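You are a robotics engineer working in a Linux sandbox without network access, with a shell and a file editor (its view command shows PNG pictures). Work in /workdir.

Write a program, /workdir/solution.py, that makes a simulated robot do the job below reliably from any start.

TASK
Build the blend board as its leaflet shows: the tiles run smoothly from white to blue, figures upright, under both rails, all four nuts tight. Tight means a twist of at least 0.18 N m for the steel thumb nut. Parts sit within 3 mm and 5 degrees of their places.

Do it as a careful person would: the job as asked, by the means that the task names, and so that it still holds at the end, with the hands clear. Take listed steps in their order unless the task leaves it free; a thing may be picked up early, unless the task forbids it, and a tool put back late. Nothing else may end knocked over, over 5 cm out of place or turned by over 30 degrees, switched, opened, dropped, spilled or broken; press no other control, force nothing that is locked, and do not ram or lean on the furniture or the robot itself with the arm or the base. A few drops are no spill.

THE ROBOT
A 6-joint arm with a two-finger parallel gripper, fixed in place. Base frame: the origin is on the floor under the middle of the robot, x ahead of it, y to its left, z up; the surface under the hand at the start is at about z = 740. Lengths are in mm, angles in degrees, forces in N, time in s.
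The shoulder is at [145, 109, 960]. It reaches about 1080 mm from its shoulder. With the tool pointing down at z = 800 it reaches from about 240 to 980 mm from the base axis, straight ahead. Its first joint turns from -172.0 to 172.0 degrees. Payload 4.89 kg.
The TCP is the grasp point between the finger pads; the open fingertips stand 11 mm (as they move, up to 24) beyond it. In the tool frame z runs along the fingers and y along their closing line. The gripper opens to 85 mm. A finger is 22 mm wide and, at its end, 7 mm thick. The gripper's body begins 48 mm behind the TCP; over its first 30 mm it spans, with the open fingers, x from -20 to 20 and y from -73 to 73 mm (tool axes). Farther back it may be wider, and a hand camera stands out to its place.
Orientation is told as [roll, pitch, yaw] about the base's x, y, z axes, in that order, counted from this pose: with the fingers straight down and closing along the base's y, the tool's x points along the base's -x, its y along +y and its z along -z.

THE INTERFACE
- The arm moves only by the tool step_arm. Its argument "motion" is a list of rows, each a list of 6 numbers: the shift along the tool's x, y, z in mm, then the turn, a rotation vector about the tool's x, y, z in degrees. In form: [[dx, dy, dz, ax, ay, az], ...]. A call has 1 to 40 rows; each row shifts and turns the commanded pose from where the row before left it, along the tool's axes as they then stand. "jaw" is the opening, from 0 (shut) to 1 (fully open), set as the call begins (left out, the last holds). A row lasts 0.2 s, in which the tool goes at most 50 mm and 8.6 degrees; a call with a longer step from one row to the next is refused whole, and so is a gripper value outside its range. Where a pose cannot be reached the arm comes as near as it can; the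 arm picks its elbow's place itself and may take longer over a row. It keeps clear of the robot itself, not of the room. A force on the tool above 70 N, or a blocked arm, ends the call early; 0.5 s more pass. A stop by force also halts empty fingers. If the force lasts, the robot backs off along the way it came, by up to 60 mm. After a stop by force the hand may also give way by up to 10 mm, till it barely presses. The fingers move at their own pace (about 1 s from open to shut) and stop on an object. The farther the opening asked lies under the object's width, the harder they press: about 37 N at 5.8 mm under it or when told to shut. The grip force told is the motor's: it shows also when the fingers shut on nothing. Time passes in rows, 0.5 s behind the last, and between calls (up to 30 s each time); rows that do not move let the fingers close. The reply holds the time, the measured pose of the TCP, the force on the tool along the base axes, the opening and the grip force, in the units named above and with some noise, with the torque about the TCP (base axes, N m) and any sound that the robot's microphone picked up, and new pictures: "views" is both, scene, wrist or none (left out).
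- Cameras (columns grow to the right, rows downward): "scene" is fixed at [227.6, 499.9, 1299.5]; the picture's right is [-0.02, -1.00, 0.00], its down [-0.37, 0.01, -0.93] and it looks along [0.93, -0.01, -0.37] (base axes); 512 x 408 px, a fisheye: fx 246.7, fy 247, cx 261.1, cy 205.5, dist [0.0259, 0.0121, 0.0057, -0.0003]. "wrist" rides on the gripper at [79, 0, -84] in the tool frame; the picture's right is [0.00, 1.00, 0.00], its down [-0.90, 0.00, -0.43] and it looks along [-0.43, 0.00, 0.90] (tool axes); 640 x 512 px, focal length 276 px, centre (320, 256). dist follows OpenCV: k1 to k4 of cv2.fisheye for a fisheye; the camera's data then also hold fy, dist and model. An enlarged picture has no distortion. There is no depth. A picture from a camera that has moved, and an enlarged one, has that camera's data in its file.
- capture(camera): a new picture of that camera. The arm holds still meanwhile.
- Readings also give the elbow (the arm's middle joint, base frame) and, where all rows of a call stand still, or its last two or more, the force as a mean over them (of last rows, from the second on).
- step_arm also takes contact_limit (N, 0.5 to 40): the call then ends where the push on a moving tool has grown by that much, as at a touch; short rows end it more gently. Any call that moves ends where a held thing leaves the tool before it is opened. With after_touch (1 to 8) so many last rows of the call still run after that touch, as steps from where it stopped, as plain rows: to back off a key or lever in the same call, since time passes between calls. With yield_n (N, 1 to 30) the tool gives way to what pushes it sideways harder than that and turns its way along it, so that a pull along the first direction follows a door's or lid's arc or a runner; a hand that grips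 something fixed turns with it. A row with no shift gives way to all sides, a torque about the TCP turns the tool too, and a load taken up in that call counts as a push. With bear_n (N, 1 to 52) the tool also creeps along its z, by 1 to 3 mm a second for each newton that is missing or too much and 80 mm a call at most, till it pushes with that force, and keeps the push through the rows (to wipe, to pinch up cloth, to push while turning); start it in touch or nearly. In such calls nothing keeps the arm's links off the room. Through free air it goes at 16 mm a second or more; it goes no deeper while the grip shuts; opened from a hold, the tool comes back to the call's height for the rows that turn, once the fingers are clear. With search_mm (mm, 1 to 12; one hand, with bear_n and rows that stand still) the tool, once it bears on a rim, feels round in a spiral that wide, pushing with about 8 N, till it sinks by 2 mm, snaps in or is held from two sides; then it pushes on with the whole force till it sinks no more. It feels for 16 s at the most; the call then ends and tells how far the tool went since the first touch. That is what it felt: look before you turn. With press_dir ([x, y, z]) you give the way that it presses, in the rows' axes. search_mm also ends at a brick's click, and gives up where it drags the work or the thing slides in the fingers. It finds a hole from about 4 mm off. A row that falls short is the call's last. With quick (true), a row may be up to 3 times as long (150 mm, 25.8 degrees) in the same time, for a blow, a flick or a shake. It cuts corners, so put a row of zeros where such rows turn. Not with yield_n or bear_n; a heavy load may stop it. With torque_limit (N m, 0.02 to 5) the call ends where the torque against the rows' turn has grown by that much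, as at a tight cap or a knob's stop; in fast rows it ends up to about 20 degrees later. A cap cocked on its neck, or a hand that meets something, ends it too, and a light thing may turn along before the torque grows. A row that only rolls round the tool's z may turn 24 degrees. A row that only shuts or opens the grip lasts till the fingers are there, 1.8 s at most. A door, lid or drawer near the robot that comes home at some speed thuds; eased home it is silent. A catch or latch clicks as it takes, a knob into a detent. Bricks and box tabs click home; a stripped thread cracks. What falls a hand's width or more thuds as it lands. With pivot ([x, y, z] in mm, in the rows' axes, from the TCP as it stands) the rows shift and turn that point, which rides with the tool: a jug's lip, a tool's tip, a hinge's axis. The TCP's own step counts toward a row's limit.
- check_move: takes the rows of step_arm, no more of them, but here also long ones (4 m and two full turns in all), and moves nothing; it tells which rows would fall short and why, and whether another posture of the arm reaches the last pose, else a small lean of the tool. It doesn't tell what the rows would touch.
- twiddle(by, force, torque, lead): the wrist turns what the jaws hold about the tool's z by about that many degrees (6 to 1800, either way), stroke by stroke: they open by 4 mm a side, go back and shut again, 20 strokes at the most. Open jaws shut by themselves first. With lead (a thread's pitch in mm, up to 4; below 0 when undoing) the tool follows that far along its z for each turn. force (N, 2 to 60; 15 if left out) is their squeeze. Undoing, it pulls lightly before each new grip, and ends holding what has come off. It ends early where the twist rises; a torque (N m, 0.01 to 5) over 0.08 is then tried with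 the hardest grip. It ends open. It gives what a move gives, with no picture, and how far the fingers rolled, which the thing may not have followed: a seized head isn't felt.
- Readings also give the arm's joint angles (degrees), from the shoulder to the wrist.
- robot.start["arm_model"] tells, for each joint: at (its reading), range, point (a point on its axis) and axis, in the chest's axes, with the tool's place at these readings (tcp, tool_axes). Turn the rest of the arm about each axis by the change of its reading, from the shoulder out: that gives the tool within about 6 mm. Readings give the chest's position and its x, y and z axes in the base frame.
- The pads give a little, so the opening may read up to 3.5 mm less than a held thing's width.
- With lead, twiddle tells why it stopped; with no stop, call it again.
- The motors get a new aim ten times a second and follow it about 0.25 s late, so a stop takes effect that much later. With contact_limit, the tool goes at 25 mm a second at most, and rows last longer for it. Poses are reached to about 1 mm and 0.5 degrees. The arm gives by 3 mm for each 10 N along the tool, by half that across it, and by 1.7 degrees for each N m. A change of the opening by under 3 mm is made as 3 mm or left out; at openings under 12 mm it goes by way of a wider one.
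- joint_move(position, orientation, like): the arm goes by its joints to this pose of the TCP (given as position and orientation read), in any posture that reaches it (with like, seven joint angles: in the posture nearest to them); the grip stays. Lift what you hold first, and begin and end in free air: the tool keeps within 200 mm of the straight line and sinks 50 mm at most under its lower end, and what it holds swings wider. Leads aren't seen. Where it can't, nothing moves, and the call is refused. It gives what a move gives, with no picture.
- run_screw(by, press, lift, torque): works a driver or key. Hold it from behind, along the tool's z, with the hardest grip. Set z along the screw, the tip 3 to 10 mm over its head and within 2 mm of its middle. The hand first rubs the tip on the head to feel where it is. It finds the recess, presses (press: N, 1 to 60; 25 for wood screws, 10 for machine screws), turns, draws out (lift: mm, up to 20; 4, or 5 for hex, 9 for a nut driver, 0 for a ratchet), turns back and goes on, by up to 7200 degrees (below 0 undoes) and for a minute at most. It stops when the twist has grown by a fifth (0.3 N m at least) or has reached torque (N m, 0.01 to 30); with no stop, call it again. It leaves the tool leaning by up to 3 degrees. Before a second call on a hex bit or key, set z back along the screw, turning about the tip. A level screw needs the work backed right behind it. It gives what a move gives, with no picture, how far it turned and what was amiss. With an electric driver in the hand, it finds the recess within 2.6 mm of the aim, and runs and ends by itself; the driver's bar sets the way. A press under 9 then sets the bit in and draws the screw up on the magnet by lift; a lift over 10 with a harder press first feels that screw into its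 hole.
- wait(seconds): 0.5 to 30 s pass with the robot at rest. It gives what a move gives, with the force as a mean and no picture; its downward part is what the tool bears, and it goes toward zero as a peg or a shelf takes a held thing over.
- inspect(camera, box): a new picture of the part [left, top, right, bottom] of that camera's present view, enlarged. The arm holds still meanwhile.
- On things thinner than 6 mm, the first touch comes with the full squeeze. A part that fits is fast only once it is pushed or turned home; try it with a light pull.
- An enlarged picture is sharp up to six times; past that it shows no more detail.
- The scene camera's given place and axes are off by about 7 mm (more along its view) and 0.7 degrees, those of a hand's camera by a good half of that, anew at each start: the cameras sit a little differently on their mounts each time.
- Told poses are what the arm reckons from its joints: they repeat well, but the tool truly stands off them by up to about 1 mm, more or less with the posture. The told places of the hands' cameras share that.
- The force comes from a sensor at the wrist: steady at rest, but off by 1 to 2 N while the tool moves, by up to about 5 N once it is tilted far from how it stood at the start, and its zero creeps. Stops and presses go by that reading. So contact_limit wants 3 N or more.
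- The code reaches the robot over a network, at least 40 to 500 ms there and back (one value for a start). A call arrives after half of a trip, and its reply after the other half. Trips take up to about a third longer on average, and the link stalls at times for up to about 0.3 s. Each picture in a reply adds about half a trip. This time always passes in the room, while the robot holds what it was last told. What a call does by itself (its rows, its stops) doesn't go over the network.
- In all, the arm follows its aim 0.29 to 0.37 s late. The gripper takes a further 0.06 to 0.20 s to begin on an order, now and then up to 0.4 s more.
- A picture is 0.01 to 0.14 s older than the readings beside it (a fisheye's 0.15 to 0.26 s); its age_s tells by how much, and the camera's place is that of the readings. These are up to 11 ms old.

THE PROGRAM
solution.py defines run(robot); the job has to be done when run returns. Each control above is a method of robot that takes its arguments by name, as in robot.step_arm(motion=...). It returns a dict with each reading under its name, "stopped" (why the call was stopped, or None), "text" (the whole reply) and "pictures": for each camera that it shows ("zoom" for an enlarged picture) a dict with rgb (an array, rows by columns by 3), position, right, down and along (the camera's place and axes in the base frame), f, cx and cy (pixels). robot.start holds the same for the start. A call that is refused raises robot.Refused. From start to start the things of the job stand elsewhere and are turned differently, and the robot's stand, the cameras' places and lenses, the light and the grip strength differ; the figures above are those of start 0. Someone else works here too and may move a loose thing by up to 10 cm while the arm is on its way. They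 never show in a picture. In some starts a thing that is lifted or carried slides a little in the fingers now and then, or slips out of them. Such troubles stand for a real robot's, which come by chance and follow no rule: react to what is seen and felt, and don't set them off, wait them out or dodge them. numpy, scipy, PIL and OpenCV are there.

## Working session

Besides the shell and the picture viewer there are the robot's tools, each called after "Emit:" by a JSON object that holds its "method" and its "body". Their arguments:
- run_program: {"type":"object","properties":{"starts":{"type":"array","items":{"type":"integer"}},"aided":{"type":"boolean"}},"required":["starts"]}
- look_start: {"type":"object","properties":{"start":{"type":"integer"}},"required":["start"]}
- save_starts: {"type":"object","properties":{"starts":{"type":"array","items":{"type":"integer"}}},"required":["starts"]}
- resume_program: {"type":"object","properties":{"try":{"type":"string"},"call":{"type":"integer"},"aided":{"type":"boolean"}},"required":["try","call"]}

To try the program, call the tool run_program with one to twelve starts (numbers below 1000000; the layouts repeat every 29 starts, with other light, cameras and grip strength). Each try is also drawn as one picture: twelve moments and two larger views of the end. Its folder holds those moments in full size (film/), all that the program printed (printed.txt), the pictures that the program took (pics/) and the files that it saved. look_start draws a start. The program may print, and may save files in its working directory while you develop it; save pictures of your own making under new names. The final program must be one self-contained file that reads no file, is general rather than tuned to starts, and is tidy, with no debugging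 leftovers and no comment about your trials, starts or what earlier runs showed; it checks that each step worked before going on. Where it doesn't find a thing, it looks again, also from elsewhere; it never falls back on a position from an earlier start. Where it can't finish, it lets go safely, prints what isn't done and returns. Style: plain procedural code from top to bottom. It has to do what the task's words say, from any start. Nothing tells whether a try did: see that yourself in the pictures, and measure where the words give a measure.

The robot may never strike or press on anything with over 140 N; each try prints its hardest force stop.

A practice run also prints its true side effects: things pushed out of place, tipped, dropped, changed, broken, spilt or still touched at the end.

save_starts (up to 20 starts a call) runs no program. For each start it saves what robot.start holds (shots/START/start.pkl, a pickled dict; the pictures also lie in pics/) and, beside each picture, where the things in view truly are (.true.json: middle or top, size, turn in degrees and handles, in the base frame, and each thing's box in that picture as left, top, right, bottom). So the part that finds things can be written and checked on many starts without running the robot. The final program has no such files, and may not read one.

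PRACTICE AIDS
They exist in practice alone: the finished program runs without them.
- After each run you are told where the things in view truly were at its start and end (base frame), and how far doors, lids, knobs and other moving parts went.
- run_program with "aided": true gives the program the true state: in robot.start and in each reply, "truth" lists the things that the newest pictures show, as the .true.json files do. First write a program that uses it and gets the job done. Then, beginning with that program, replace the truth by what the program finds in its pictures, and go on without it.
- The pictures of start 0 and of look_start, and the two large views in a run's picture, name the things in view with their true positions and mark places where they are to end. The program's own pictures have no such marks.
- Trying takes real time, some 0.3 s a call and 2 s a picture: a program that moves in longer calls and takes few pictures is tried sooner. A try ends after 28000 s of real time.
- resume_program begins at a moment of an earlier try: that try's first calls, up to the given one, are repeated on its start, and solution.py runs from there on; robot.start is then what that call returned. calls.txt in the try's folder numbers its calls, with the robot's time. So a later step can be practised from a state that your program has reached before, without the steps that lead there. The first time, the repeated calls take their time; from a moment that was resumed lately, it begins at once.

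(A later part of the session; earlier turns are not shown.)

Emit:
{"method": "run_program", "body": {"starts": [3,4,5,6,7,8,9,10], "aided": true}}

```text
start 3: the program ran to its end; ended at 1477 s after 436 calls; force stops 0; side effects: none; picture: runs/012_start3/film.png
truly, at the start (base frame, mm): blend board middle [771.0, -53.0, 772.0], turned -91.0 degrees; canvas tile middle [741.0, -355.0, 749.0], turned -59.0 degrees; canvas tile middle [737.0, 276.0, 749.0], turned 82.0 degrees; canvas tile middle [573.0, -384.0, 749.0], turned -172.0 degrees; canvas tile middle [840.0, 270.0, 749.0], turned 69.0 degrees; canvas tile middle [550.0, -230.0, 749.0], turned 6.0 degrees; canvas tile middle [549.0, 63.0, 749.0], turned -83.0 degrees; canvas tile middle [812.0, 350.0, 749.0], turned 58.0 degrees; clamp rail middle [899.0, -28.0, 745.0], turned 96.0 degrees; clamp rail middle [650.0, 50.0, 745.0], turned 88.0 degrees; steel thumb nut middle [523.0, 187.0, 747.0], turned -4.0 degrees; steel thumb nut middle [507.0, -36.0, 747.0], turned -98.0 degrees; steel thumb nut middle [569.0, -81.0, 747.0], turned -108.0 degrees; steel thumb nut middle [830.0, -312.0, 747.0], turned -70.0 degrees; blue pot lid middle [655.0, -436.0, 746.0], turned -90.0 degrees; teal paint pot middle [655.0, -508.0, 762.0], turned -90.0 degrees
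truly, at the end (base frame, mm): blend board middle [771.0, -53.0, 772.0], turned -91.0 degrees; canvas tile middle [780.0, 87.0, 771.0], turned -91.0 degrees; canvas tile middle [779.0, 41.0, 771.0], turned -91.0 degrees; canvas tile middle [779.0, -6.0, 771.0], turned -91.0 degrees; canvas tile middle [778.0, -53.0, 771.0], turned -91.0 degrees; canvas tile middle [777.0, -101.0, 771.0], turned -91.0 degrees; canvas tile middle [775.0, -148.0, 771.0], turned -91.0 degrees; canvas tile middle [775.0, -194.0, 771.0], turned -91.0 degrees; clamp rail middle [814.0, -53.0, 785.0], turned 89.0 degrees; clamp rail middle [742.0, -52.0, 785.0], turned 89.0 degrees; steel thumb nut middle [817.0, 128.0, 798.0], turned -44.0 degrees; steel thumb nut middle [738.0, -234.0, 798.0], turned -112.0 degrees; steel thumb nut middle [745.0, 130.0, 798.0], turned -108.0 degrees; steel thumb nut middle [810.0, -236.0, 798.0], turned -41.0 degrees; blend board leaflet middle [1069.0, -11.0, 873.0], turned -92.0 degrees
nut 4: the nut is not where it was
nut 4: the nut is not where it was
nut 4: the nut is not where it was
nut 4: the nut is not where it was

start 4: the program ran to its end; ended at 1239 s after 397 calls; force stops 0; side effects: none; picture: runs/012_start4/film.png
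truly, at the start (base frame, mm): blend board middle [768.0, -50.0, 772.0], turned -89.0 degrees; canvas tile middle [650.0, -351.0, 749.0], turned 166.0 degrees; canvas tile middle [458.0, 79.0, 749.0], turned -100.0 degrees; canvas tile middle [759.0, -336.0, 749.0], turned -102.0 degrees; canvas tile middle [934.0, 89.0, 749.0], turned -91.0 degrees; canvas tile middle [574.0, -170.0, 749.0], turned -16.0 degrees; canvas tile middle [724.0, 274.0, 749.0], turned 177.0 degrees; canvas tile middle [845.0, 264.0, 749.0], turned 155.0 degrees; clamp rail middle [880.0, -60.0, 745.0], turned -90.0 degrees; clamp rail middle [653.0, -54.0, 745.0], turned -95.0 degrees; steel thumb nut middle [658.0, 249.0, 747.0], turned 160.0 degrees; steel thumb nut middle [930.0, 224.0, 747.0], turned 5.0 degrees; steel thumb nut middle [562.0, -78.0, 747.0], turned 32.0 degrees; steel thumb nut middle [938.0, -177.0, 747.0], turned 176.0 degrees; blue pot lid middle [655.0, -486.0, 746.0], turned -90.0 degrees; teal paint pot middle [655.0, -558.0, 762.0], turned -90.0 degrees
truly, at the end (base frame, mm): blend board middle [768.0, -50.0, 772.0], turned -89.0 degrees; canvas tile middle [771.0, 92.0, 771.0], turned -89.0 degrees; canvas tile middle [773.0, 45.0, 771.0], turned -89.0 degrees; canvas tile middle [773.0, -3.0, 771.0], turned -89.0 degrees; canvas tile middle [774.0, -50.0, 771.0], turned -89.0 degrees; canvas tile middle [775.0, -97.0, 771.0], turned -89.0 degrees; canvas tile middle [777.0, -144.0, 771.0], turned -89.0 degrees; canvas tile middle [778.0, -190.0, 771.0], turned -89.0 degrees; clamp rail middle [811.0, -49.0, 785.0], turned -88.0 degrees; clamp rail middle [739.0, -51.0, 785.0], turned -89.0 degrees; steel thumb nut middle [734.0, 131.0, 798.0],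 turned 128.0 degrees; steel thumb nut middle [806.0, 133.0, 798.0], turned -41.0 degrees; steel thumb nut middle [562.0, -78.0, 747.0], turned 32.0 degrees; steel thumb nut middle [815.0, -231.0, 798.0], turned 145.0 degrees; blend board leaflet middle [1079.0, -60.0, 873.0], turned -90.0 degrees
nut 4: the nut is not where it was
nut 4: the nut is not where it was
nut 4: the nut is not where it was
nut 4: the nut is not where it was
nut 4: the nut is not where it was
nut 4: the nut is not where it was
nut 4: the nut is not where it was
nut 4: the nut is not where it was
Not done: nut 4

start 5: the program ran to its end; ended at 616 s after 341 calls; force stops 0; side effects: none; picture: runs/012_start5/film.png
truly, at the start (base frame, mm): blend board middle [866.0, -44.0, 772.0], turned -95.0 degrees; canvas tile middle [639.0, -156.0, 749.0], turned -19.0 degrees; canvas tile middle [586.0, 79.0, 749.0], turned 107.0 degrees; canvas tile middle [1020.0, -305.0, 749.0], turned -64.0 degrees; canvas tile middle [600.0, 185.0, 749.0], turned -73.0 degrees; canvas tile middle [673.0, -45.0, 749.0], turned -52.0 degrees; canvas tile middle [653.0, 280.0, 749.0], turned -171.0 degrees; canvas tile middle [978.0, 261.0, 749.0], turned -159.0 degrees; clamp rail middle [996.0, -36.0, 745.0], turned -89.0 degrees; clamp rail middle [750.0, -85.0, 745.0], turned -89.0 degrees; steel thumb nut middle [687.0, 47.0, 747.0], turned -22.0 degrees; steel thumb nut middle [776.0, 224.0, 747.0], turned -148.0 degrees; steel thumb nut middle [672.0, -365.0, 747.0], turned -21.0 degrees; steel thumb nut middle [854.0, -381.0, 747.0], turned -126.0 degrees
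truly, at the end (base frame, mm): blend board middle [866.0, -44.0, 772.0], turned -95.0 degrees; canvas tile middle [884.0, 96.0, 771.0], turned -95.0 degrees; canvas tile middle [880.0, 49.0, 771.0], turned -95.0 degrees; canvas tile middle [876.0, 2.0, 771.0], turned -95.0 degrees; canvas tile middle [872.0, -45.0, 771.0], turned -95.0 degrees; canvas tile middle [868.0, -91.0, 771.0], turned -95.0 degrees; canvas tile middle [865.0, -139.0, 771.0], turned -95.0 degrees; canvas tile middle [862.0, -185.0, 771.0], turned -95.0 degrees; clamp rail middle [909.0, -47.0, 785.0], turned -94.0 degrees; clamp rail middle [837.0, -42.0, 785.0], turned -95.0 degrees; steel thumb nut middle [687.0, 47.0, 747.0], turned -22.0 degrees; steel thumb nut middle [776.0, 224.0, 747.0], turned -148.0 degrees; steel thumb nut middle [672.0, -365.0, 747.0], turned -21.0 degrees; steel thumb nut middle [854.0, -381.0, 747.0], turned -126.0 degrees; blend board leaflet middle [1151.0, -5.0, 873.0], turned -86.0 degrees
nut 1: the nut is not where it was
nut 1: the nut is not where it was
nut 1: the nut is not where it was
nut 1: the nut is not where it was
nut 1: the nut is not where it was
nut 1: the nut is not where it was
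nut 1: the nut is not where it was
nut 1: the nut is not where it was
Not done: nut 1

start 6: the program ran to its end; ended at 685 s after 315 calls; force stops 0; side effects: none; picture: runs/012_start6/film.png
truly, at the start (base frame, mm): blend board middle [813.0, -60.0, 772.0], turned -90.0 degrees; canvas tile middle [1038.0, -315.0, 749.0], turned -150.0 degrees; canvas tile middle [855.0, 210.0, 749.0], turned -108.0 degrees; canvas tile middle [793.0, -395.0, 749.0], turned 142.0 degrees; canvas tile middle [568.0, 59.0, 749.0], turned 98.0 degrees; canvas tile middle [685.0, -325.0, 749.0], turned 114.0 degrees; canvas tile middle [1023.0, 242.0, 749.0], turned -39.0 degrees; canvas tile middle [772.0, 243.0, 749.0], turned -54.0 degrees; clamp rail middle [911.0, -35.0, 745.0], turned -90.0 degrees; clamp rail middle [699.0, 4.0, 745.0], turned 89.0 degrees; steel thumb nut middle [702.0, 262.0, 747.0], turned 45.0 degrees; steel thumb nut middle [643.0, 66.0, 747.0], turned -145.0 degrees; steel thumb nut middle [587.0, -66.0, 747.0], turned 14.0 degrees; steel thumb nut middle [646.0, -210.0, 747.0], turned 144.0 degrees
truly, at the end (base frame, mm): blend board middle [813.0, -60.0, 772.0], turned -90.0 degrees; canvas tile middle [820.0, 80.0, 771.0], turned -90.0 degrees; canvas tile middle [820.0, 34.0, 771.0], turned -90.0 degrees; canvas tile middle [820.0, -13.0, 771.0], turned -90.0 degrees; canvas tile middle [819.0, -61.0, 771.0], turned -90.0 degrees; canvas tile middle [819.0, -107.0, 771.0], turned -90.0 degrees; canvas tile middle [820.0, -155.0, 771.0], turned -90.0 degrees; canvas tile middle [819.0, -202.0, 771.0], turned -90.0 degrees; clamp rail middle [908.0, -35.0, 745.0], turned -90.0 degrees; clamp rail middle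 [699.0, 4.0, 745.0], turned 89.0 degrees; steel thumb nut middle [702.0, 262.0, 747.0], turned 45.0 degrees; steel thumb nut middle [643.0, 66.0, 747.0], turned -145.0 degrees; steel thumb nut middle [646.0, -210.0, 747.0], turned 144.0 degrees; blend board leaflet middle [1117.0, -49.0, 873.0], turned -91.0 degrees
the 5% tile: the tile is not in the fingers
the 5% tile: the tile is not in the fingers
the 50% tile: the tile is not in the fingers
the back rail: the rail is not in the fingers
the back rail: the hand touched something beside the rail
the back rail: the hand touched something beside the rail
the back rail: the rail is not where it was
the back rail: the rail is not where it was
the back rail: the rail is not where it was
the back rail: the rail is not where it was
the back rail: the rail is not where it was
Not done: the back rail

start 7: the program ran to its end; ended at 1685 s after 508 calls; force stops 0; side effects: none; picture: runs/012_start7/film.png
truly, at the start (base frame, mm): blend board middle [818.0, -115.0, 772.0], turned -95.0 degrees; canvas tile middle [577.0, -169.0, 749.0], turned 138.0 degrees; canvas tile middle [759.0, 203.0, 749.0], turned 35.0 degrees; canvas tile middle [625.0, -357.0, 749.0], turned 88.0 degrees; canvas tile middle [862.0, 213.0, 749.0], turned -93.0 degrees; canvas tile middle [812.0, -412.0, 749.0], turned 121.0 degrees; canvas tile middle [960.0, 210.0, 749.0], turned -51.0 degrees; canvas tile middle [569.0, 82.0, 749.0], turned 60.0 degrees; clamp rail middle [940.0, -111.0, 745.0], turned -93.0 degrees; clamp rail middle [697.0, -205.0, 745.0], turned -91.0 degrees; steel thumb nut middle [630.0, 13.0, 747.0], turned -80.0 degrees; steel thumb nut middle [894.0, 143.0, 747.0], turned 63.0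 degrees; steel thumb nut middle [547.0, -273.0, 747.0], turned -43.0 degrees; steel thumb nut middle [907.0, -358.0, 747.0], turned 163.0 degrees
truly, at the end (base frame, mm): blend board middle [818.0, -115.0, 772.0], turned -95.0 degrees; canvas tile middle [837.0, 26.0, 771.0], turned -95.0 degrees; canvas tile middle [833.0, -22.0, 771.0], turned -95.0 degrees; canvas tile middle [828.0, -68.0, 771.0], turned -95.0 degrees; canvas tile middle [824.0, -115.0, 771.0], turned -95.0 degrees; canvas tile middle [821.0, -162.0, 771.0], turned -95.0 degrees; canvas tile middle [816.0, -209.0, 771.0], turned -95.0 degrees; canvas tile middle [812.0, -256.0, 771.0], turned -95.0 degrees; clamp rail middle [860.0, -119.0, 785.0], turned -95.0 degrees; clamp rail middle [789.0, -112.0, 785.0], turned -95.0 degrees; steel thumb nut middle [805.0, 69.0, 798.0], turned -115.0 degrees; steel thumb nut middle [876.0, 63.0, 798.0], turned -27.0 degrees; steel thumb nut middle [773.0, -293.0, 798.0], turned -16.0 degrees; steel thumb nut middle [845.0, -300.0, 798.0], turned -44.0 degrees; blend board leaflet middle [1094.0, -94.0, 873.0], turned -93.0 degrees
the 35% tile: the tile is not where it was
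nut 4: the nut does not go over its stud

start 8: the program ran to its end; ended at 613 s after 324 calls; force stops 0; side effects: none; picture: runs/012_start8/film.png
truly, at the start (base frame, mm): blend board middle [763.0, -14.0, 772.0], turned -92.0 degrees; canvas tile middle [896.0, -258.0, 749.0], turned 108.0 degrees; canvas tile middle [565.0, 325.0, 749.0], turned 134.0 degrees; canvas tile middle [802.0, -336.0, 749.0], turned 102.0 degrees; canvas tile middle [990.0, 331.0, 749.0], turned 59.0 degrees; canvas tile middle [624.0, -255.0, 749.0], turned -101.0 degrees; canvas tile middle [802.0, 273.0, 749.0], turned -138.0 degrees; canvas tile middle [910.0, 275.0, 749.0], turned 10.0 degrees; clamp rail middle [892.0, -3.0, 745.0], turned -88.0 degrees; clamp rail middle [536.0, -39.0, 745.0], turned 93.0 degrees; steel thumb nut middle [685.0, 250.0, 747.0], turned -115.0 degrees; steel thumb nut middle [726.0, 359.0, 747.0], turned -101.0 degrees; steel thumb nut middle [632.0, -131.0, 747.0], turned 63.0 degrees; steel thumb nut middle [537.0, -357.0, 747.0], turned -138.0 degrees
truly, at the end (base frame, mm): blend board middle [763.0, -14.0, 772.0], turned -92.0 degrees; canvas tile middle [775.0, 127.0, 771.0], turned -92.0 degrees; canvas tile middle [774.0, 80.0, 771.0], turned -92.0 degrees; canvas tile middle [771.0, 33.0, 771.0], turned -92.0 degrees; canvas tile middle [770.0, -14.0, 771.0], turned -92.0 degrees; canvas tile middle [768.0, -61.0, 771.0], turned -92.0 degrees; canvas tile middle [767.0, -107.0, 771.0], turned -92.0 degrees; canvas tile middle [765.0, -155.0, 771.0], turned -92.0 degrees; clamp rail middle [807.0, -15.0, 785.0], turned -92.0 degrees; clamp rail middle [735.0, -12.0, 785.0], turned 88.0 degrees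; steel thumb nut middle [685.0, 250.0, 747.0], turned -115.0 degrees; steel thumb nut middle [726.0, 359.0, 747.0], turned -101.0 degrees; steel thumb nut middle [632.0, -131.0, 747.0], turned 63.0 degrees; steel thumb nut middle [537.0, -357.0, 747.0], turned -138.0 degrees; blend board leaflet middle [1058.0, -14.0, 873.0], turned -87.0 degrees
nut 1: the nut is not where it was
nut 1: the nut is not where it was
nut 1: the nut is not where it was
nut 1: the nut is not where it was
nut 1: the nut is not where it was
nut 1: the nut is not where it was
nut 1: the nut is not where it was
nut 1: the nut is not where it was
Not done: nut 1

start 9: the program ran to its end; ended at 1599 s after 468 calls; force stops 0; side effects: none; picture: runs/012_start9/film.png
truly, at the start (base frame, mm): blend board middle [804.0, -26.0, 772.0], turned -90.0 degrees; canvas tile middle [930.0, -349.0, 749.0], turned 98.0 degrees; canvas tile middle [490.0, 168.0, 749.0], turned 133.0 degrees; canvas tile middle [701.0, -365.0, 749.0], turned -1.0 degrees; canvas tile middle [1026.0, 290.0, 749.0], turned -16.0 degrees; canvas tile middle [837.0, -338.0, 749.0], turned 50.0 degrees; canvas tile middle [783.0, 340.0, 749.0], turned 41.0 degrees; canvas tile middle [837.0, 229.0, 749.0], turned 91.0 degrees; clamp rail middle [931.0, -48.0, 745.0], turned 94.0 degrees; clamp rail middle [659.0, 15.0, 745.0], turned 101.0 degrees; steel thumb nut middle [519.0, 260.0, 747.0], turned 32.0 degrees; steel thumb nut middle [773.0, 240.0, 747.0], turned 51.0 degrees; steel thumb nut middle [928.0, -283.0, 747.0], turned -42.0 degrees
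truly, at the end (base frame, mm): blend board middle [803.0, -25.0, 772.0], turned -90.0 degrees; canvas tile middle [809.0, 116.0, 771.0], turned -90.0 degrees; canvas tile middle [810.0, 69.0, 771.0], turned -90.0 degrees; canvas tile middle [810.0, 22.0, 771.0], turned -90.0 degrees; canvas tile middle [810.0, -26.0, 771.0], turned -90.0 degrees; canvas tile middle [810.0, -72.0, 771.0], turned -90.0 degrees; canvas tile middle [810.0, -119.0, 771.0], turned -90.0 degrees; canvas tile middle [810.0, -167.0, 771.0], turned -90.0 degrees; clamp rail middle [846.0, -25.0, 785.0], turned 90.0 degrees; clamp rail middle [775.0, -26.0, 785.0], turned 90.0 degrees; steel thumb nut middle [773.0, 156.0, 798.0], turned -9.0 degrees; steel thumb nut middle [845.0, 157.0, 798.0], turned -53.0 degrees; steel thumb nut middle [847.0, -207.0, 798.0], turned -77.0 degrees; steel thumb nut middle [775.0, -208.0, 798.0], turned 175.0 degrees; blend board leaflet middle [1114.0, 2.0, 873.0], turned -92.0 degrees
the 5% tile: the tile is not where it was

start 10: the program ran to its end; ended at 1827 s after 516 calls; force stops 0; side effects: none; picture: runs/012_start10/film.png
truly, at the start (base frame, mm): blend board middle [863.0, -60.0, 772.0], turned -90.0 degrees; canvas tile middle [776.0, -312.0, 749.0], turned 24.0 degrees; canvas tile middle [606.0, 190.0, 749.0], turned 116.0 degrees; canvas tile middle [923.0, -312.0, 749.0], turned 119.0 degrees; canvas tile middle [711.0, 119.0, 749.0], turned -147.0 degrees; canvas tile middle [831.0, -417.0, 749.0], turned 177.0 degrees; canvas tile middle [780.0, 249.0, 749.0], turned -60.0 degrees; canvas tile middle [919.0, 208.0, 749.0], turned -76.0 degrees; clamp rail middle [980.0, -60.0, 745.0], turned -90.0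 degrees; clamp rail middle [708.0, -143.0, 745.0], turned -92.0 degrees; steel thumb nut middle [1002.0, 199.0, 747.0], turned -76.0 degrees; steel thumb nut middle [848.0, 209.0, 747.0], turned -149.0 degrees; steel thumb nut middle [634.0, 64.0, 747.0], turned 30.0 degrees; steel thumb nut middle [638.0, -281.0, 747.0], turned 91.0 degrees
truly, at the end (base frame, mm): blend board middle [863.0, -60.0, 772.0], turned -90.0 degrees; canvas tile middle [869.0, 81.0, 771.0], turned -90.0 degrees; canvas tile middle [869.0, 34.0, 771.0], turned -90.0 degrees; canvas tile middle [870.0, -13.0, 771.0], turned -90.0 degrees; canvas tile middle [869.0, -61.0, 771.0], turned -90.0 degrees; canvas tile middle [869.0, -108.0, 771.0], turned -90.0 degrees; canvas tile middle [869.0, -155.0, 771.0], turned -90.0 degrees; canvas tile middle [869.0, -202.0, 771.0], turned -90.0 degrees; clamp rail middle [905.0, -61.0, 785.0], turned -90.0 degrees; clamp rail middle [834.0, -60.0, 785.0], turned -90.0 degrees; steel thumb nut middle [834.0, 122.0, 798.0], turned 123.0 degrees; steel thumb nut middle [906.0, 122.0, 798.0], turned 118.0 degrees; steel thumb nut middle [833.0, -242.0, 798.0], turned 11.0 degrees; steel thumb nut middle [905.0, -242.0, 798.0], turned 113.0 degrees; blend board leaflet middle [1167.0, -88.0, 873.0], turned -90.0 degrees
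the 50% tile: the tile is not where it was
```

```bash
cd /workdir; ls; wc -l src/*; cat dev/build.sh; cat dev/tail.py; cat dev/lib.py; cat dev/ed.py
```

```text
__pycache__
dev
pics
runs
shots
solution.py
src
start0
   53 src/a_head.py
   48 src/a_head2.py
   64 src/b_geom.py
  115 src/c_arm.py
  225 src/d_see.py
  133 src/e_parts.py
   81 src/f_clear.py
  164 src/g_survey.py
  209 src/h_pick.py
  215 src/i_build.py
 1307 total
#!/bin/bash
# usage: build.sh [dev tail file]
cd /workdir; cat src/*.py > solution.py; for f in "$@"; do echo >> solution.py; cat $f >> solution.py; done; python3 -m py_compile solution.py


import pickle as _pickle, time as _time, traceback as _tb
_S = SimpleNamespace(t=0, n=0, log=[], T={}, last=None, t0=_time.time())
def _f(x):
    if isinstance(x, (list, tuple, np.ndarray)): return '[' + ' '.join(_f(v) for v in x) + ']'
    if isinstance(x, (float, np.floating)): return f'{x:.2f}' if abs(x) < 10 else f'{x:.1f}' if abs(x) < 50 else f'{x:.0f}'
    return str(x)
def D(*a):
    with open('log.txt', 'a') as f: print(f'{_S.n}/{_S.t:.0f}', *[_f(x) for x in a], file=f)
_print = print
def print(*a, **k):
    if not k: D('PRINT', *a)
    _print(*a, **k)
class _Proxy:
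    def __init__(s, r): s.__dict__.update(r=r, start=r.start, Refused=r.Refused)
    def __getattr__(s, name):
        def call(**k):
            r = getattr(s.r, name)(**k); _S.n += 1; _S.t = r.get('t', _S.t)
            _S.log.append((name, {a: b for a, b in k.items() if a != 'motion'}, {a: b for a, b in r.items() if a not in ('pictures', 'text')}))
            extra = [l for l in r['text'].split('\n') if any(w in l for w in ('sound', 'heard', 'short', 'thud'))]
            if extra: D('TEXT', *extra)
            return r
        return call
_run = run
def run(robot):
    p = _Proxy(robot)
    try: _run(p)
    except Exception: D(_tb.format_exc()); raise
    finally:
        j = p.job; D('END real', _time.time() - _S.t0, 'cpu', _time.process_time())
        _pickle.dump(dict(log=_S.log, start={k: v for k, v in robot.start.items() if k != 'pictures'}, job={k: v for k, v in vars(j).items() if k not in ('robot', 'wide')}), open('data.pkl', 'wb'))
import glob,json,sys,time
from PIL import Image, ImageDraw
for _f in sorted(glob.glob('/workdir/src/*.py')): exec(compile(open(_f).read(),_f,'exec'))
np.set_printoptions(precision=2,suppress=True,linewidth=190)
def loadpic(path):
    j=json.load(open(path.replace('.png','.json'))); j={k:(np.array(v,float) if isinstance(v,list) else v) for k,v in j.items()}
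    j['rgb']=np.array(Image.open(path).convert('RGB')); return j
def V(path,mount=np.eye(4)):
    v=as_view(loadpic(path),mount); v.name=path.split('/')[-1]; return v
def draw(view,pts,col=(255,0,0),im=None,s=1):
    if im is None: im=cv2.resize(view.rgb.astype(np.uint8),None,fx=s,fy=s,interpolation=cv2.INTER_CUBIC)
    for u,v in (pixels_of(view,pts).reshape(-1,2)+.5)*s-.5:
        if 0<=u<im.shape[1]-1 and 0<=v<im.shape[0]-1: cv2.circle(im,(int(round(u)),int(round(v))),1,col,-1)
    return im
def sheet(ims,cols,path='/tmp/a.png',s=1):
    ims=[np.nan_to_num(i).clip(0,255).astype(np.uint8) for i in ims]
    ims=[np.dstack([i]*3) if i.ndim==2 else i for i in ims]
    if s!=1: ims=[cv2.resize(i,None,fx=s,fy=s,interpolation=cv2.INTER_AREA if s<1 else cv2.INTER_CUBIC) for i in ims]
    h=max(i.shape[0] for i in ims);w=max(i.shape[1] for i in ims)
    W=np.zeros((h*((len(ims)+cols-1)//cols),w*cols,3),np.uint8)
    for k,i in enumerate(ims): W[h*(k//cols):h*(k//cols)+i.shape[0],w*(k%cols):w*(k%cols)+i.shape[1]]=i
    Image.fromarray(W).save(path)
def truth(s):
    T={}
    for c in ['scene','wrist']:
        for t in json.load(open(f'/workdir/shots/{s%29}/pics/000_{c}.true.json'))['things']: T[(t['name'],tuple(t['centre']))]=t
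    return list(T.values())
import pickle
def load_run(r):
    if not r.startswith('runs'): r=glob.glob(f'/workdir/runs/{r}')[0]
    d=pickle.load(open(r+'/data.pkl','rb'));R=SimpleNamespace(dir=r,log=d['log'],start=d['start'],job=SimpleNamespace(**d['job']))
    fs=sorted(glob.glob(r+'/pics/*.png'),key=lambda f:int(f.split('/')[-1].split('_')[0]))[2:]
    R.pic=dict(zip([i+1 for i,l in enumerate(R.log) if l[0] in('capture','inspect')],fs))
    R.view=lambda n:V(R.pic[max(k for k in R.pic if k<=n)],R.job.mount)
    R.lines=open(r+'/log.txt').read().split('\n')
    def hand(n):
        j=SimpleNamespace();note(j,[l[2] for l in R.log[:n] if 'position' in l[2]][-1]);return j.hand
    R.hand=hand
    return R
import re
def sub(f,a,b):
    f='/workdir/src/'+f;s=open(f).read();assert s.count(a)==1,(f,a,s.count(a));open(f,'w').write(s.replace(a,b))
def func(f,name,new):
    f='/workdir/src/'+f;s=open(f).read();i=s.index('def '+name+'(');m=re.search(r'\n\n\n',s[i:]);j=i+m.start()+1 if m else len(s)
    open(f,'w').write(s[:i]+new.lstrip('\n')+s[j:] if new else s[:i]+s[j+2:])
```

```bash
cd /workdir; cat src/a_head.py src/a_head2.py src/b_geom.py src/c_arm.py
```

```text
"""Builds the blend board: seven tiles from white to blue, two rails over them, four tight nuts.

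Poses are 4 x 4 matrices in the base frame (mm). The hand's pose has z up when the fingers point
down, y along their closing line and the camera on its -x side. A part's pose lies in the middle
of its top face. The board's lies in the middle of its row of pockets, with x from WHITE to BLUE.
"""
from types import SimpleNamespace

import cv2
import numpy as np
from scipy import ndimage
from scipy.optimize import least_squares
from scipy.spatial.transform import Rotation

# ---------------------------------------------------------------- the kit

TABLE_Z = 740.0
BOARD_THICKNESS = 22.0
PRINT_HEIGHT = 0.5
POCKET_PITCH = 47.0
RIB_HEIGHT = 4.0
STUD_X, STUD_Y, STUD_HEIGHT = 182.0, 36.0, 42.0
STUDS = [(-STUD_X, STUD_Y), (STUD_X, STUD_Y), (-STUD_X, -STUD_Y), (STUD_X, -STUD_Y)]
THREAD_PITCH = 1.0
NUT_TORQUE = 0.3
SIZE = {"tile": (44.0, 54.0, 18.0), "rail": (396.0, 26.0, 10.0), "nut": (26.0, 26.0, 15.0)}

# The leaflet is a leaning sheet; the outlines are those of its two dark pictures of the finished board.
LEAFLET_SIZE = (420.0, 193.0, 265.0)
LEAFLET_SLOPE = 63.0
LEAFLET_PICTURES = [[(-92, 67), (36, 42), (46, 75), (39, 85), (-80, 106)],
                    [(59, 46), (196, 46), (196, 92), (59, 92)]]

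# The print along the board's front edge: bars (left, right, bottom, top) and outlines.
LETTERING_Y = -61.0
LETTER_BARS = [
    (-148.9, -146.5, -5.25, 5.25), (-142.3, -139.9, -5.25, 5.25), (-147, -142, -0.9, 1.0),
    (-138.1, -135.6, -5.25, 5.25), (-131.5, -128.9, -5.25, 5.25), (-134.8, -125.5, 3.45, 5.25),
    (-124.8, -122.2, -5.25, 5.25), (-123, -116.1, 3.45, 5.25), (-123, -116.7, -0.9, 0.95),
    (-123, -115.9, -5.25, -3.45), (-98.0, 91, -0.8, 0.8),
    (121.4, 123.7, -4.95, 4.95), (123, 128, 3.3, 4.95), (123, 128, -0.7, 1.0),
    (123, 128.4, -4.95, -3.3), (131.8, 134.1, -4.95, 4.95), (133, 139.3, -4.95, -3.25),
    (140.5, 142.8, -2.5, 4.95), (146.8, 149.1, -2.5, 4.95), (150.9, 153.2, -4.95, 4.95),
    (152, 158.9, 3.25, 4.95), (152, 158.5, -0.85, 0.9), (152, 159.1, -4.95, -3.25)]
LETTER_OUTLINES = [
    [(-161.6, -5.25), (-158.9, -5.25), (-157.05, 2.6), (-155.3, -5.25), (-152.5, -5.25),
     (-149.8, 5.25), (-152.2, 5.25), (-154.0, -3.0), (-155.8, 5.25), (-158.4, 5.25),
     (-160.15, -3.0), (-161.9, 5.25), (-164.3, 5.25)],
    [(89.9, -4.8), (102.3, 0), (89.9, 4.8)],
    [(128, -4.9), (129.9, -3.8), (130.5, -2.1), (129.9, -0.6), (128.3, 0.3), (129.8, 2.4),
     (129.2, 4.2), (127.5, 4.9), (127.5, 0.3), (128.1, -2.1)],
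    [(140.6, -2.3), (141.9, -4.3), (144.8, -5.1), (147.7, -4.3), (149.0, -2.3), (146.7, -2.3),
     (144.8, -3.4), (142.9, -2.3)]]

# The tiles' figures from white to blue, as 64 x 28 dots of 0.3 mm: 16 hex digits a row, top row first.
FIGURE_CELL = 0.3
FIGURE_DOTS = {
    5: "0000000000000000000000000000000000fffe07f800e00000fffe0ffc00e00000fffe0e1c01c00000f0001e1e038000"
       "00f0001c0e03800000f0001c0e07000000f0001c0e0e000000f0001c0e0e000000f0c01c0e1c000000f7f81c0e387800"
       "00fffc1c1e39fe0000fffe0e1c73ff0001f87f0f3ce3878000c01f07f8e7838000001f03f1c7838000000f0003870380"
       "00000f000387038000000f000707038000000f000f07038001f01f000e07838001f03f001c07838000fefe003c038700"
       "007ffc003803ef00003ff8007001fe00000fe000600078000000000000000000",
    20: "000000000000000000000000000000000000000000000000000000000000000003fc03f807e00e000ffe07fc0e701c00"
        "0f1e0f1e0c3018001e0f0e0f1c3830001e0f0e071c387000000f1e071c386000000f1e071c38e000001f1e071c39c700"
        "001e1e079c319fc0007c1e070e7339c000f81e0787e738e001f01e0703c630e003e01e07000e306007c01e07001c3060"
        "0f800e07001830601f000e0f003830e01e000f0e007038e01fff07fe006039c01fff03fc00e01fc0000000e000000700"
        "0000000000000000000000000000000000000000000000000000000000000000",
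    35: "000000000000000000000000000000000000000000000000000000000000000001fc07ff83f0070003ff07ff87f80e00"
        "078f07ff86180c000f0787000e1c1c000e0787000e1c3800000787000e1c3000000787000e1c70000007077e0e1c6000"
        "007e07ff0e1ccfe0007c0fcf8639cee0007e0707c7f99c70000f0003c3e3187000078003c007183000038003c0061830"
        "06038003c00c18300e038f03c01c18300f078f078018187007ff87ff80301c7003ff03fe00700fe000f800f8006007c0"
        "0000000000000000000000000000000000000000000000000000000000000000",
    50: "000000000000000000000000000000000000000000000000000000000000000007ff00fc03e0070007ff83fe07f80e00"
        "07ff03ff06180c00070007870e181c00070007078e1c180007000f038e1c30000f000f038e1c70000f7e0f038e1c6000"
        "0fff0f038e18cfc00fdf8f038619cfe00f078f03c7f99c7000038f0383e318700003cf03800718300003cf0380061830"
        "0003cf03800c18300e038707801c18700f0787870018187007ff03ff00301c7007fe01fe00700fe001fc00f8006007c0"
        "0000000000000000000000000000000000000000000000000000000000000000",
    65: "000000000000000000000000000000000000000000000000000000000000000000fe07ff83f0070003ff07ff87f80e00"
        "07ff87ff8f3c1e00078787800e1c1c000f0207800e1c38000f000f800e1c78000f000f800e1c70000f3c0fff0e1cf380"
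        "0fff0fff8e1cefe00fff8fff8f3dfff00fcf8f87c7fbdc700f07c003c3f79c700f07c003c0873c780f03c003c00e3c78"
        "0f03c003c00e3c780f87cf07c01c3c78078f8f87c03c1c7007ff87ff80381ef003ff07ff00700fe000fe01fe007007c0"
        "0000000000000000000000000000000000000000000000000000000000000000",
    80: "000000000000000000000000000000000000000000000000000000000000000003fe01fe03f0070007ff03ff07f80e00"
        "0fff87ff0f3c1e000f87878f8e1c1c000f078f878e1c38000f078f07ce1c78000f078f07ce1c70000f8f8f03ce1ce380"
        "07ff0f03ce1defe003fe0f03cf3ddff007ff0f03c7fb9c700f878f03c3f3bc700f07cf03c0873c701f03cf07c00e3c78"
        "1f03cf07800e3c781f07cf87801c3c700f07c78f80381c700fff87ff00381cf007ff03fe00701fe003fe01fc00f00fc0"
        "0000000000000000000000000000000000000000000000000000000000000000",
    95: "000000000000000000000000000000000000000000000000003000000000000003fe07ff83f0070007ff07ff87f80f00"
        "0fff07ff8f3c0e000f8f87800f1c1c000f0787800e1c3c000f07c7800e1c38001f07cf980e1c70000f07cfff0e1cf380"
        "0f87cfff8f1cefe00fcfcfffcf3dfff00fffcf87c7ffde7007ffc003c3ff9c7801f7c003e0e73c780007c003e00f3c78"
        "0007c003c00e3c780f078f07c01c3c780f8f8f87c03c1c7807ff0fff80381ef007fe07ff00701ff003fc01fe00700fe0"
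        "0000000000000000000000000000000000000000000000000000000000000000"}

# Where the parts' tops belong on the board, in the leaflet's order.
PLACES = (
    [SimpleNamespace(kind="tile", figure=figure, at=((k - 3) * POCKET_PITCH, 0.0, 17.5), name=f"the {figure}% tile")
     for k, figure in enumerate(FIGURE_DOTS)]
    + [SimpleNamespace(kind="rail", figure=None, at=(0.0, y, 27.5), name=f"the {side} rail")
       for side, y in (("back", STUD_Y), ("front", -STUD_Y))]
    + [SimpleNamespace(kind="nut", figure=None, at=(x, y, 42.5), name=f"nut {k + 1}")
       for k, (x, y) in enumerate(STUDS)])


# ---------------------------------------------------------------- poses

def pose_at(x=0.0, y=0.0, z=0.0, rx=0.0, ry=0.0, rz=0.0):
    """The pose with this place and this rotation vector (degrees)."""
    pose = np.eye(4)
    pose[:3, :3] = Rotation.from_rotvec([rx, ry, rz], degrees=True).as_matrix()
    pose[:3, 3] = x, y, z
    return pose


def parts_of(pose):
    return np.r_[pose[:3, 3], Rotation.from_matrix(pose[:3, :3]).as_rotvec(degrees=True)]


def seen_from(frame, pose):
    return np.linalg.inv(frame) @ pose


def to_base(pose, points):
    return np.asarray(points, float) @ pose[:3, :3].T + pose[:3, 3]


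def to_local(pose, points):
    return (np.asarray(points, float) - pose[:3, 3]) @ pose[:3, :3]


def raised(pose, by):
    return pose_at(z=by) @ pose


def wrapped(angle):
    return (angle + 180.0) % 360.0 - 180.0


def heading(vector):
    return np.degrees(np.arctan2(vector[1], vector[0]))


def lean_and_yaw(pose):
    """Splits a pose's turn into a lean (a level rotation vector) and a yaw about its own z."""
    axis = np.cross([0, 0, 1], pose[:3, 2])
    size = np.linalg.norm(axis)
    lean = axis / max(size, 1e-9) * np.degrees(np.arctan2(size, pose[2, 2]))
    return lean, heading(Rotation.from_rotvec(-lean, degrees=True).apply(pose[:3, 0]))


def lean_of(pose):
    return np.linalg.norm(lean_and_yaw(pose)[0])


def levelled(pose):
    return pose_at(*pose[:3, 3], rz=lean_and_yaw(pose)[1])


def distance(a, b):
    """The level distance between two poses."""
    return np.linalg.norm(a[:2, 3] - b[:2, 3])


def close_to(a, b, shift, turn):
    change = parts_of(seen_from(a, b))
    return np.linalg.norm(change[:3]) < shift and np.linalg.norm(change[3:]) < turn


# ---------------------------------------------------------------- the arm

class Setback(Exception):
    """A step has not worked."""


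def arm_measures(start):
    """The arm's lengths, from the model that the robot gives."""
    model = start["arm_model"]
    point, axis = np.array(model["point"], float), np.array(model["axis"], float)
    flat = point - np.outer(point @ axis[1], axis[1])
    tcp = np.array(model["tcp"], float)
    return SimpleNamespace(
        shoulder=point[0] + start["chest position"],
        offset=(tcp - point[0]) @ axis[1],
        span=np.linalg.norm(flat[3] - flat[1]) + np.linalg.norm(flat[4] - flat[3]),
        wrist=abs((tcp - point[4]) @ axis[5]),
        hand=abs((tcp - point[5]) @ axis[6]))


def posture(job, hand):
    """For a pose of the hand: the arm's heading, the last joint's angle and the reach to spare."""
    arm = job.arm
    wrist = to_base(hand, [0, 0, arm.hand]) - arm.shoulder
    radius = max(np.linalg.norm(wrist[:2]), abs(arm.offset))
    turn = np.arctan2(wrist[1], wrist[0]) - np.arcsin(arm.offset / radius)
    across = np.array([-np.sin(turn), np.cos(turn), 0])
    outward = np.cross(across, hand[:3, 2])
    stretch = wrist - arm.wrist * outward / np.linalg.norm(outward) - arm.offset * across
    roll = heading([across @ hand[:3, 1], -across @ hand[:3, 0]])
    return np.degrees(turn), roll, arm.span - np.linalg.norm(stretch)


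def reachable(job, hand, spare=6.0):
    _, roll, left = posture(job, hand)
    near = np.linalg.norm(hand[:2, 3] - job.arm.shoulder[:2])
    return abs(roll) < 171 and left > spare and near > 270


def note(job, reply):
    """Keeps the readings of a reply."""
    job.hand = pose_at(*reply["position"])
    job.hand[:3, :3] = Rotation.from_euler("xyz", reply["orientation"], degrees=True).as_matrix()
    job.width = reply["grip_width"]
    job.force = np.array(reply["force"], float)
    return reply


def step(job, rows, opening=None, **options):
    """Runs rows that are given in the hand's axes, and keeps track of the pose that the arm aims at."""
    if opening is not None:
        options["jaw"] = float(np.clip(opening / 85.0, 0, 1))
    motion = (np.array(rows, float) * [-1, 1, -1, -1, 1, -1]).tolist()
    for first in range(0, len(motion), 40):
        reply = note(job, job.robot.step_arm(motion=motion[first:first + 40], **options))
        if reply["stopped"]:
            break
    for row in rows:
        job.aim = job.aim @ pose_at(*row)
    if reply["stopped"] or not close_to(job.aim, job.hand, 2.5, 1.5):
        job.aim = job.hand
    if reply["stopped"] and "contact_limit" not in options: D("STOP", reply["stopped"], reply.get("sound"))  #D
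    if job.held and abs(job.width - job.held.width) > 3.5:
        job.lost_at, name, job.held = job.hand, job.held.kind, None
        raise Setback(f"the {name} is not in the fingers")
    return reply


def still(count):
    return [np.zeros(6)] * count


def poses_between(job, start, end, pace):
    """Poses along a straight line, turning the way that the last joint's range allows."""
    ends = []
    for pose in (start, end):
        lean, yaw = lean_and_yaw(pose)
        turn, roll, _ = posture(job, pose)
        ends.append(np.r_[pose[:3, 3], lean, turn - roll + wrapped(yaw - turn + roll)])
    change = ends[1] - ends[0]
    shift, spin = np.linalg.norm(change[:3]), np.linalg.norm(change[3:])
    count = int(np.ceil(max(shift / pace, spin / min(7.5, 1.5 * pace), 1)))
    shares = np.cumsum([0.3, 0.7] + [1] * (count - 2) + [0.7, 0.3] if count > 1 else [1]) / count
    return [pose_at(*between[:6]) @ pose_at(rz=between[6]) for between in ends[0] + np.outer(shares, change)]


def path_through(job, poses, pace):
    path = [poses[0]]
    for pose in poses[1:]:
        if not close_to(path[-1], pose, 0.01, 0.01):
            path += poses_between(job, path[-1], pose, pace)
    return path


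def move(job, *poses, pace=40.0, rest=0, **options):
    """Takes the hand through these poses at pace mm a row. Tells whether it got there without a touch."""
    path = path_through(job, (job.aim,) + poses, pace)
    rows = [parts_of(seen_from(*pair)) for pair in zip(path, path[1:])]
    stopped = step(job, rows + still(rest) or still(1), **options)["stopped"]
    if stopped and "contact_limit" not in options:
        raise Setback(stopped)
    return not stopped


def settle(job, hand, shift, turn):
    """Comes to a pose more exactly than one move does. The joints ignore tiny steps, so each try starts afresh."""
    for slack in np.linspace(1, 2.5, 12):
        move(job, pose_at(-2, 2, 3) @ hand @ pose_at(rx=0.6, ry=0.4, rz=0.8), hand, rest=1)
        error = parts_of(seen_from(hand, job.hand))
        if np.hypot(*error[:2]) < shift * slack and abs(error[5]) < turn * slack:
            break
        job.aim = job.aim @ pose_at(*0.4 * error)
    job.tries = slack  #D
```

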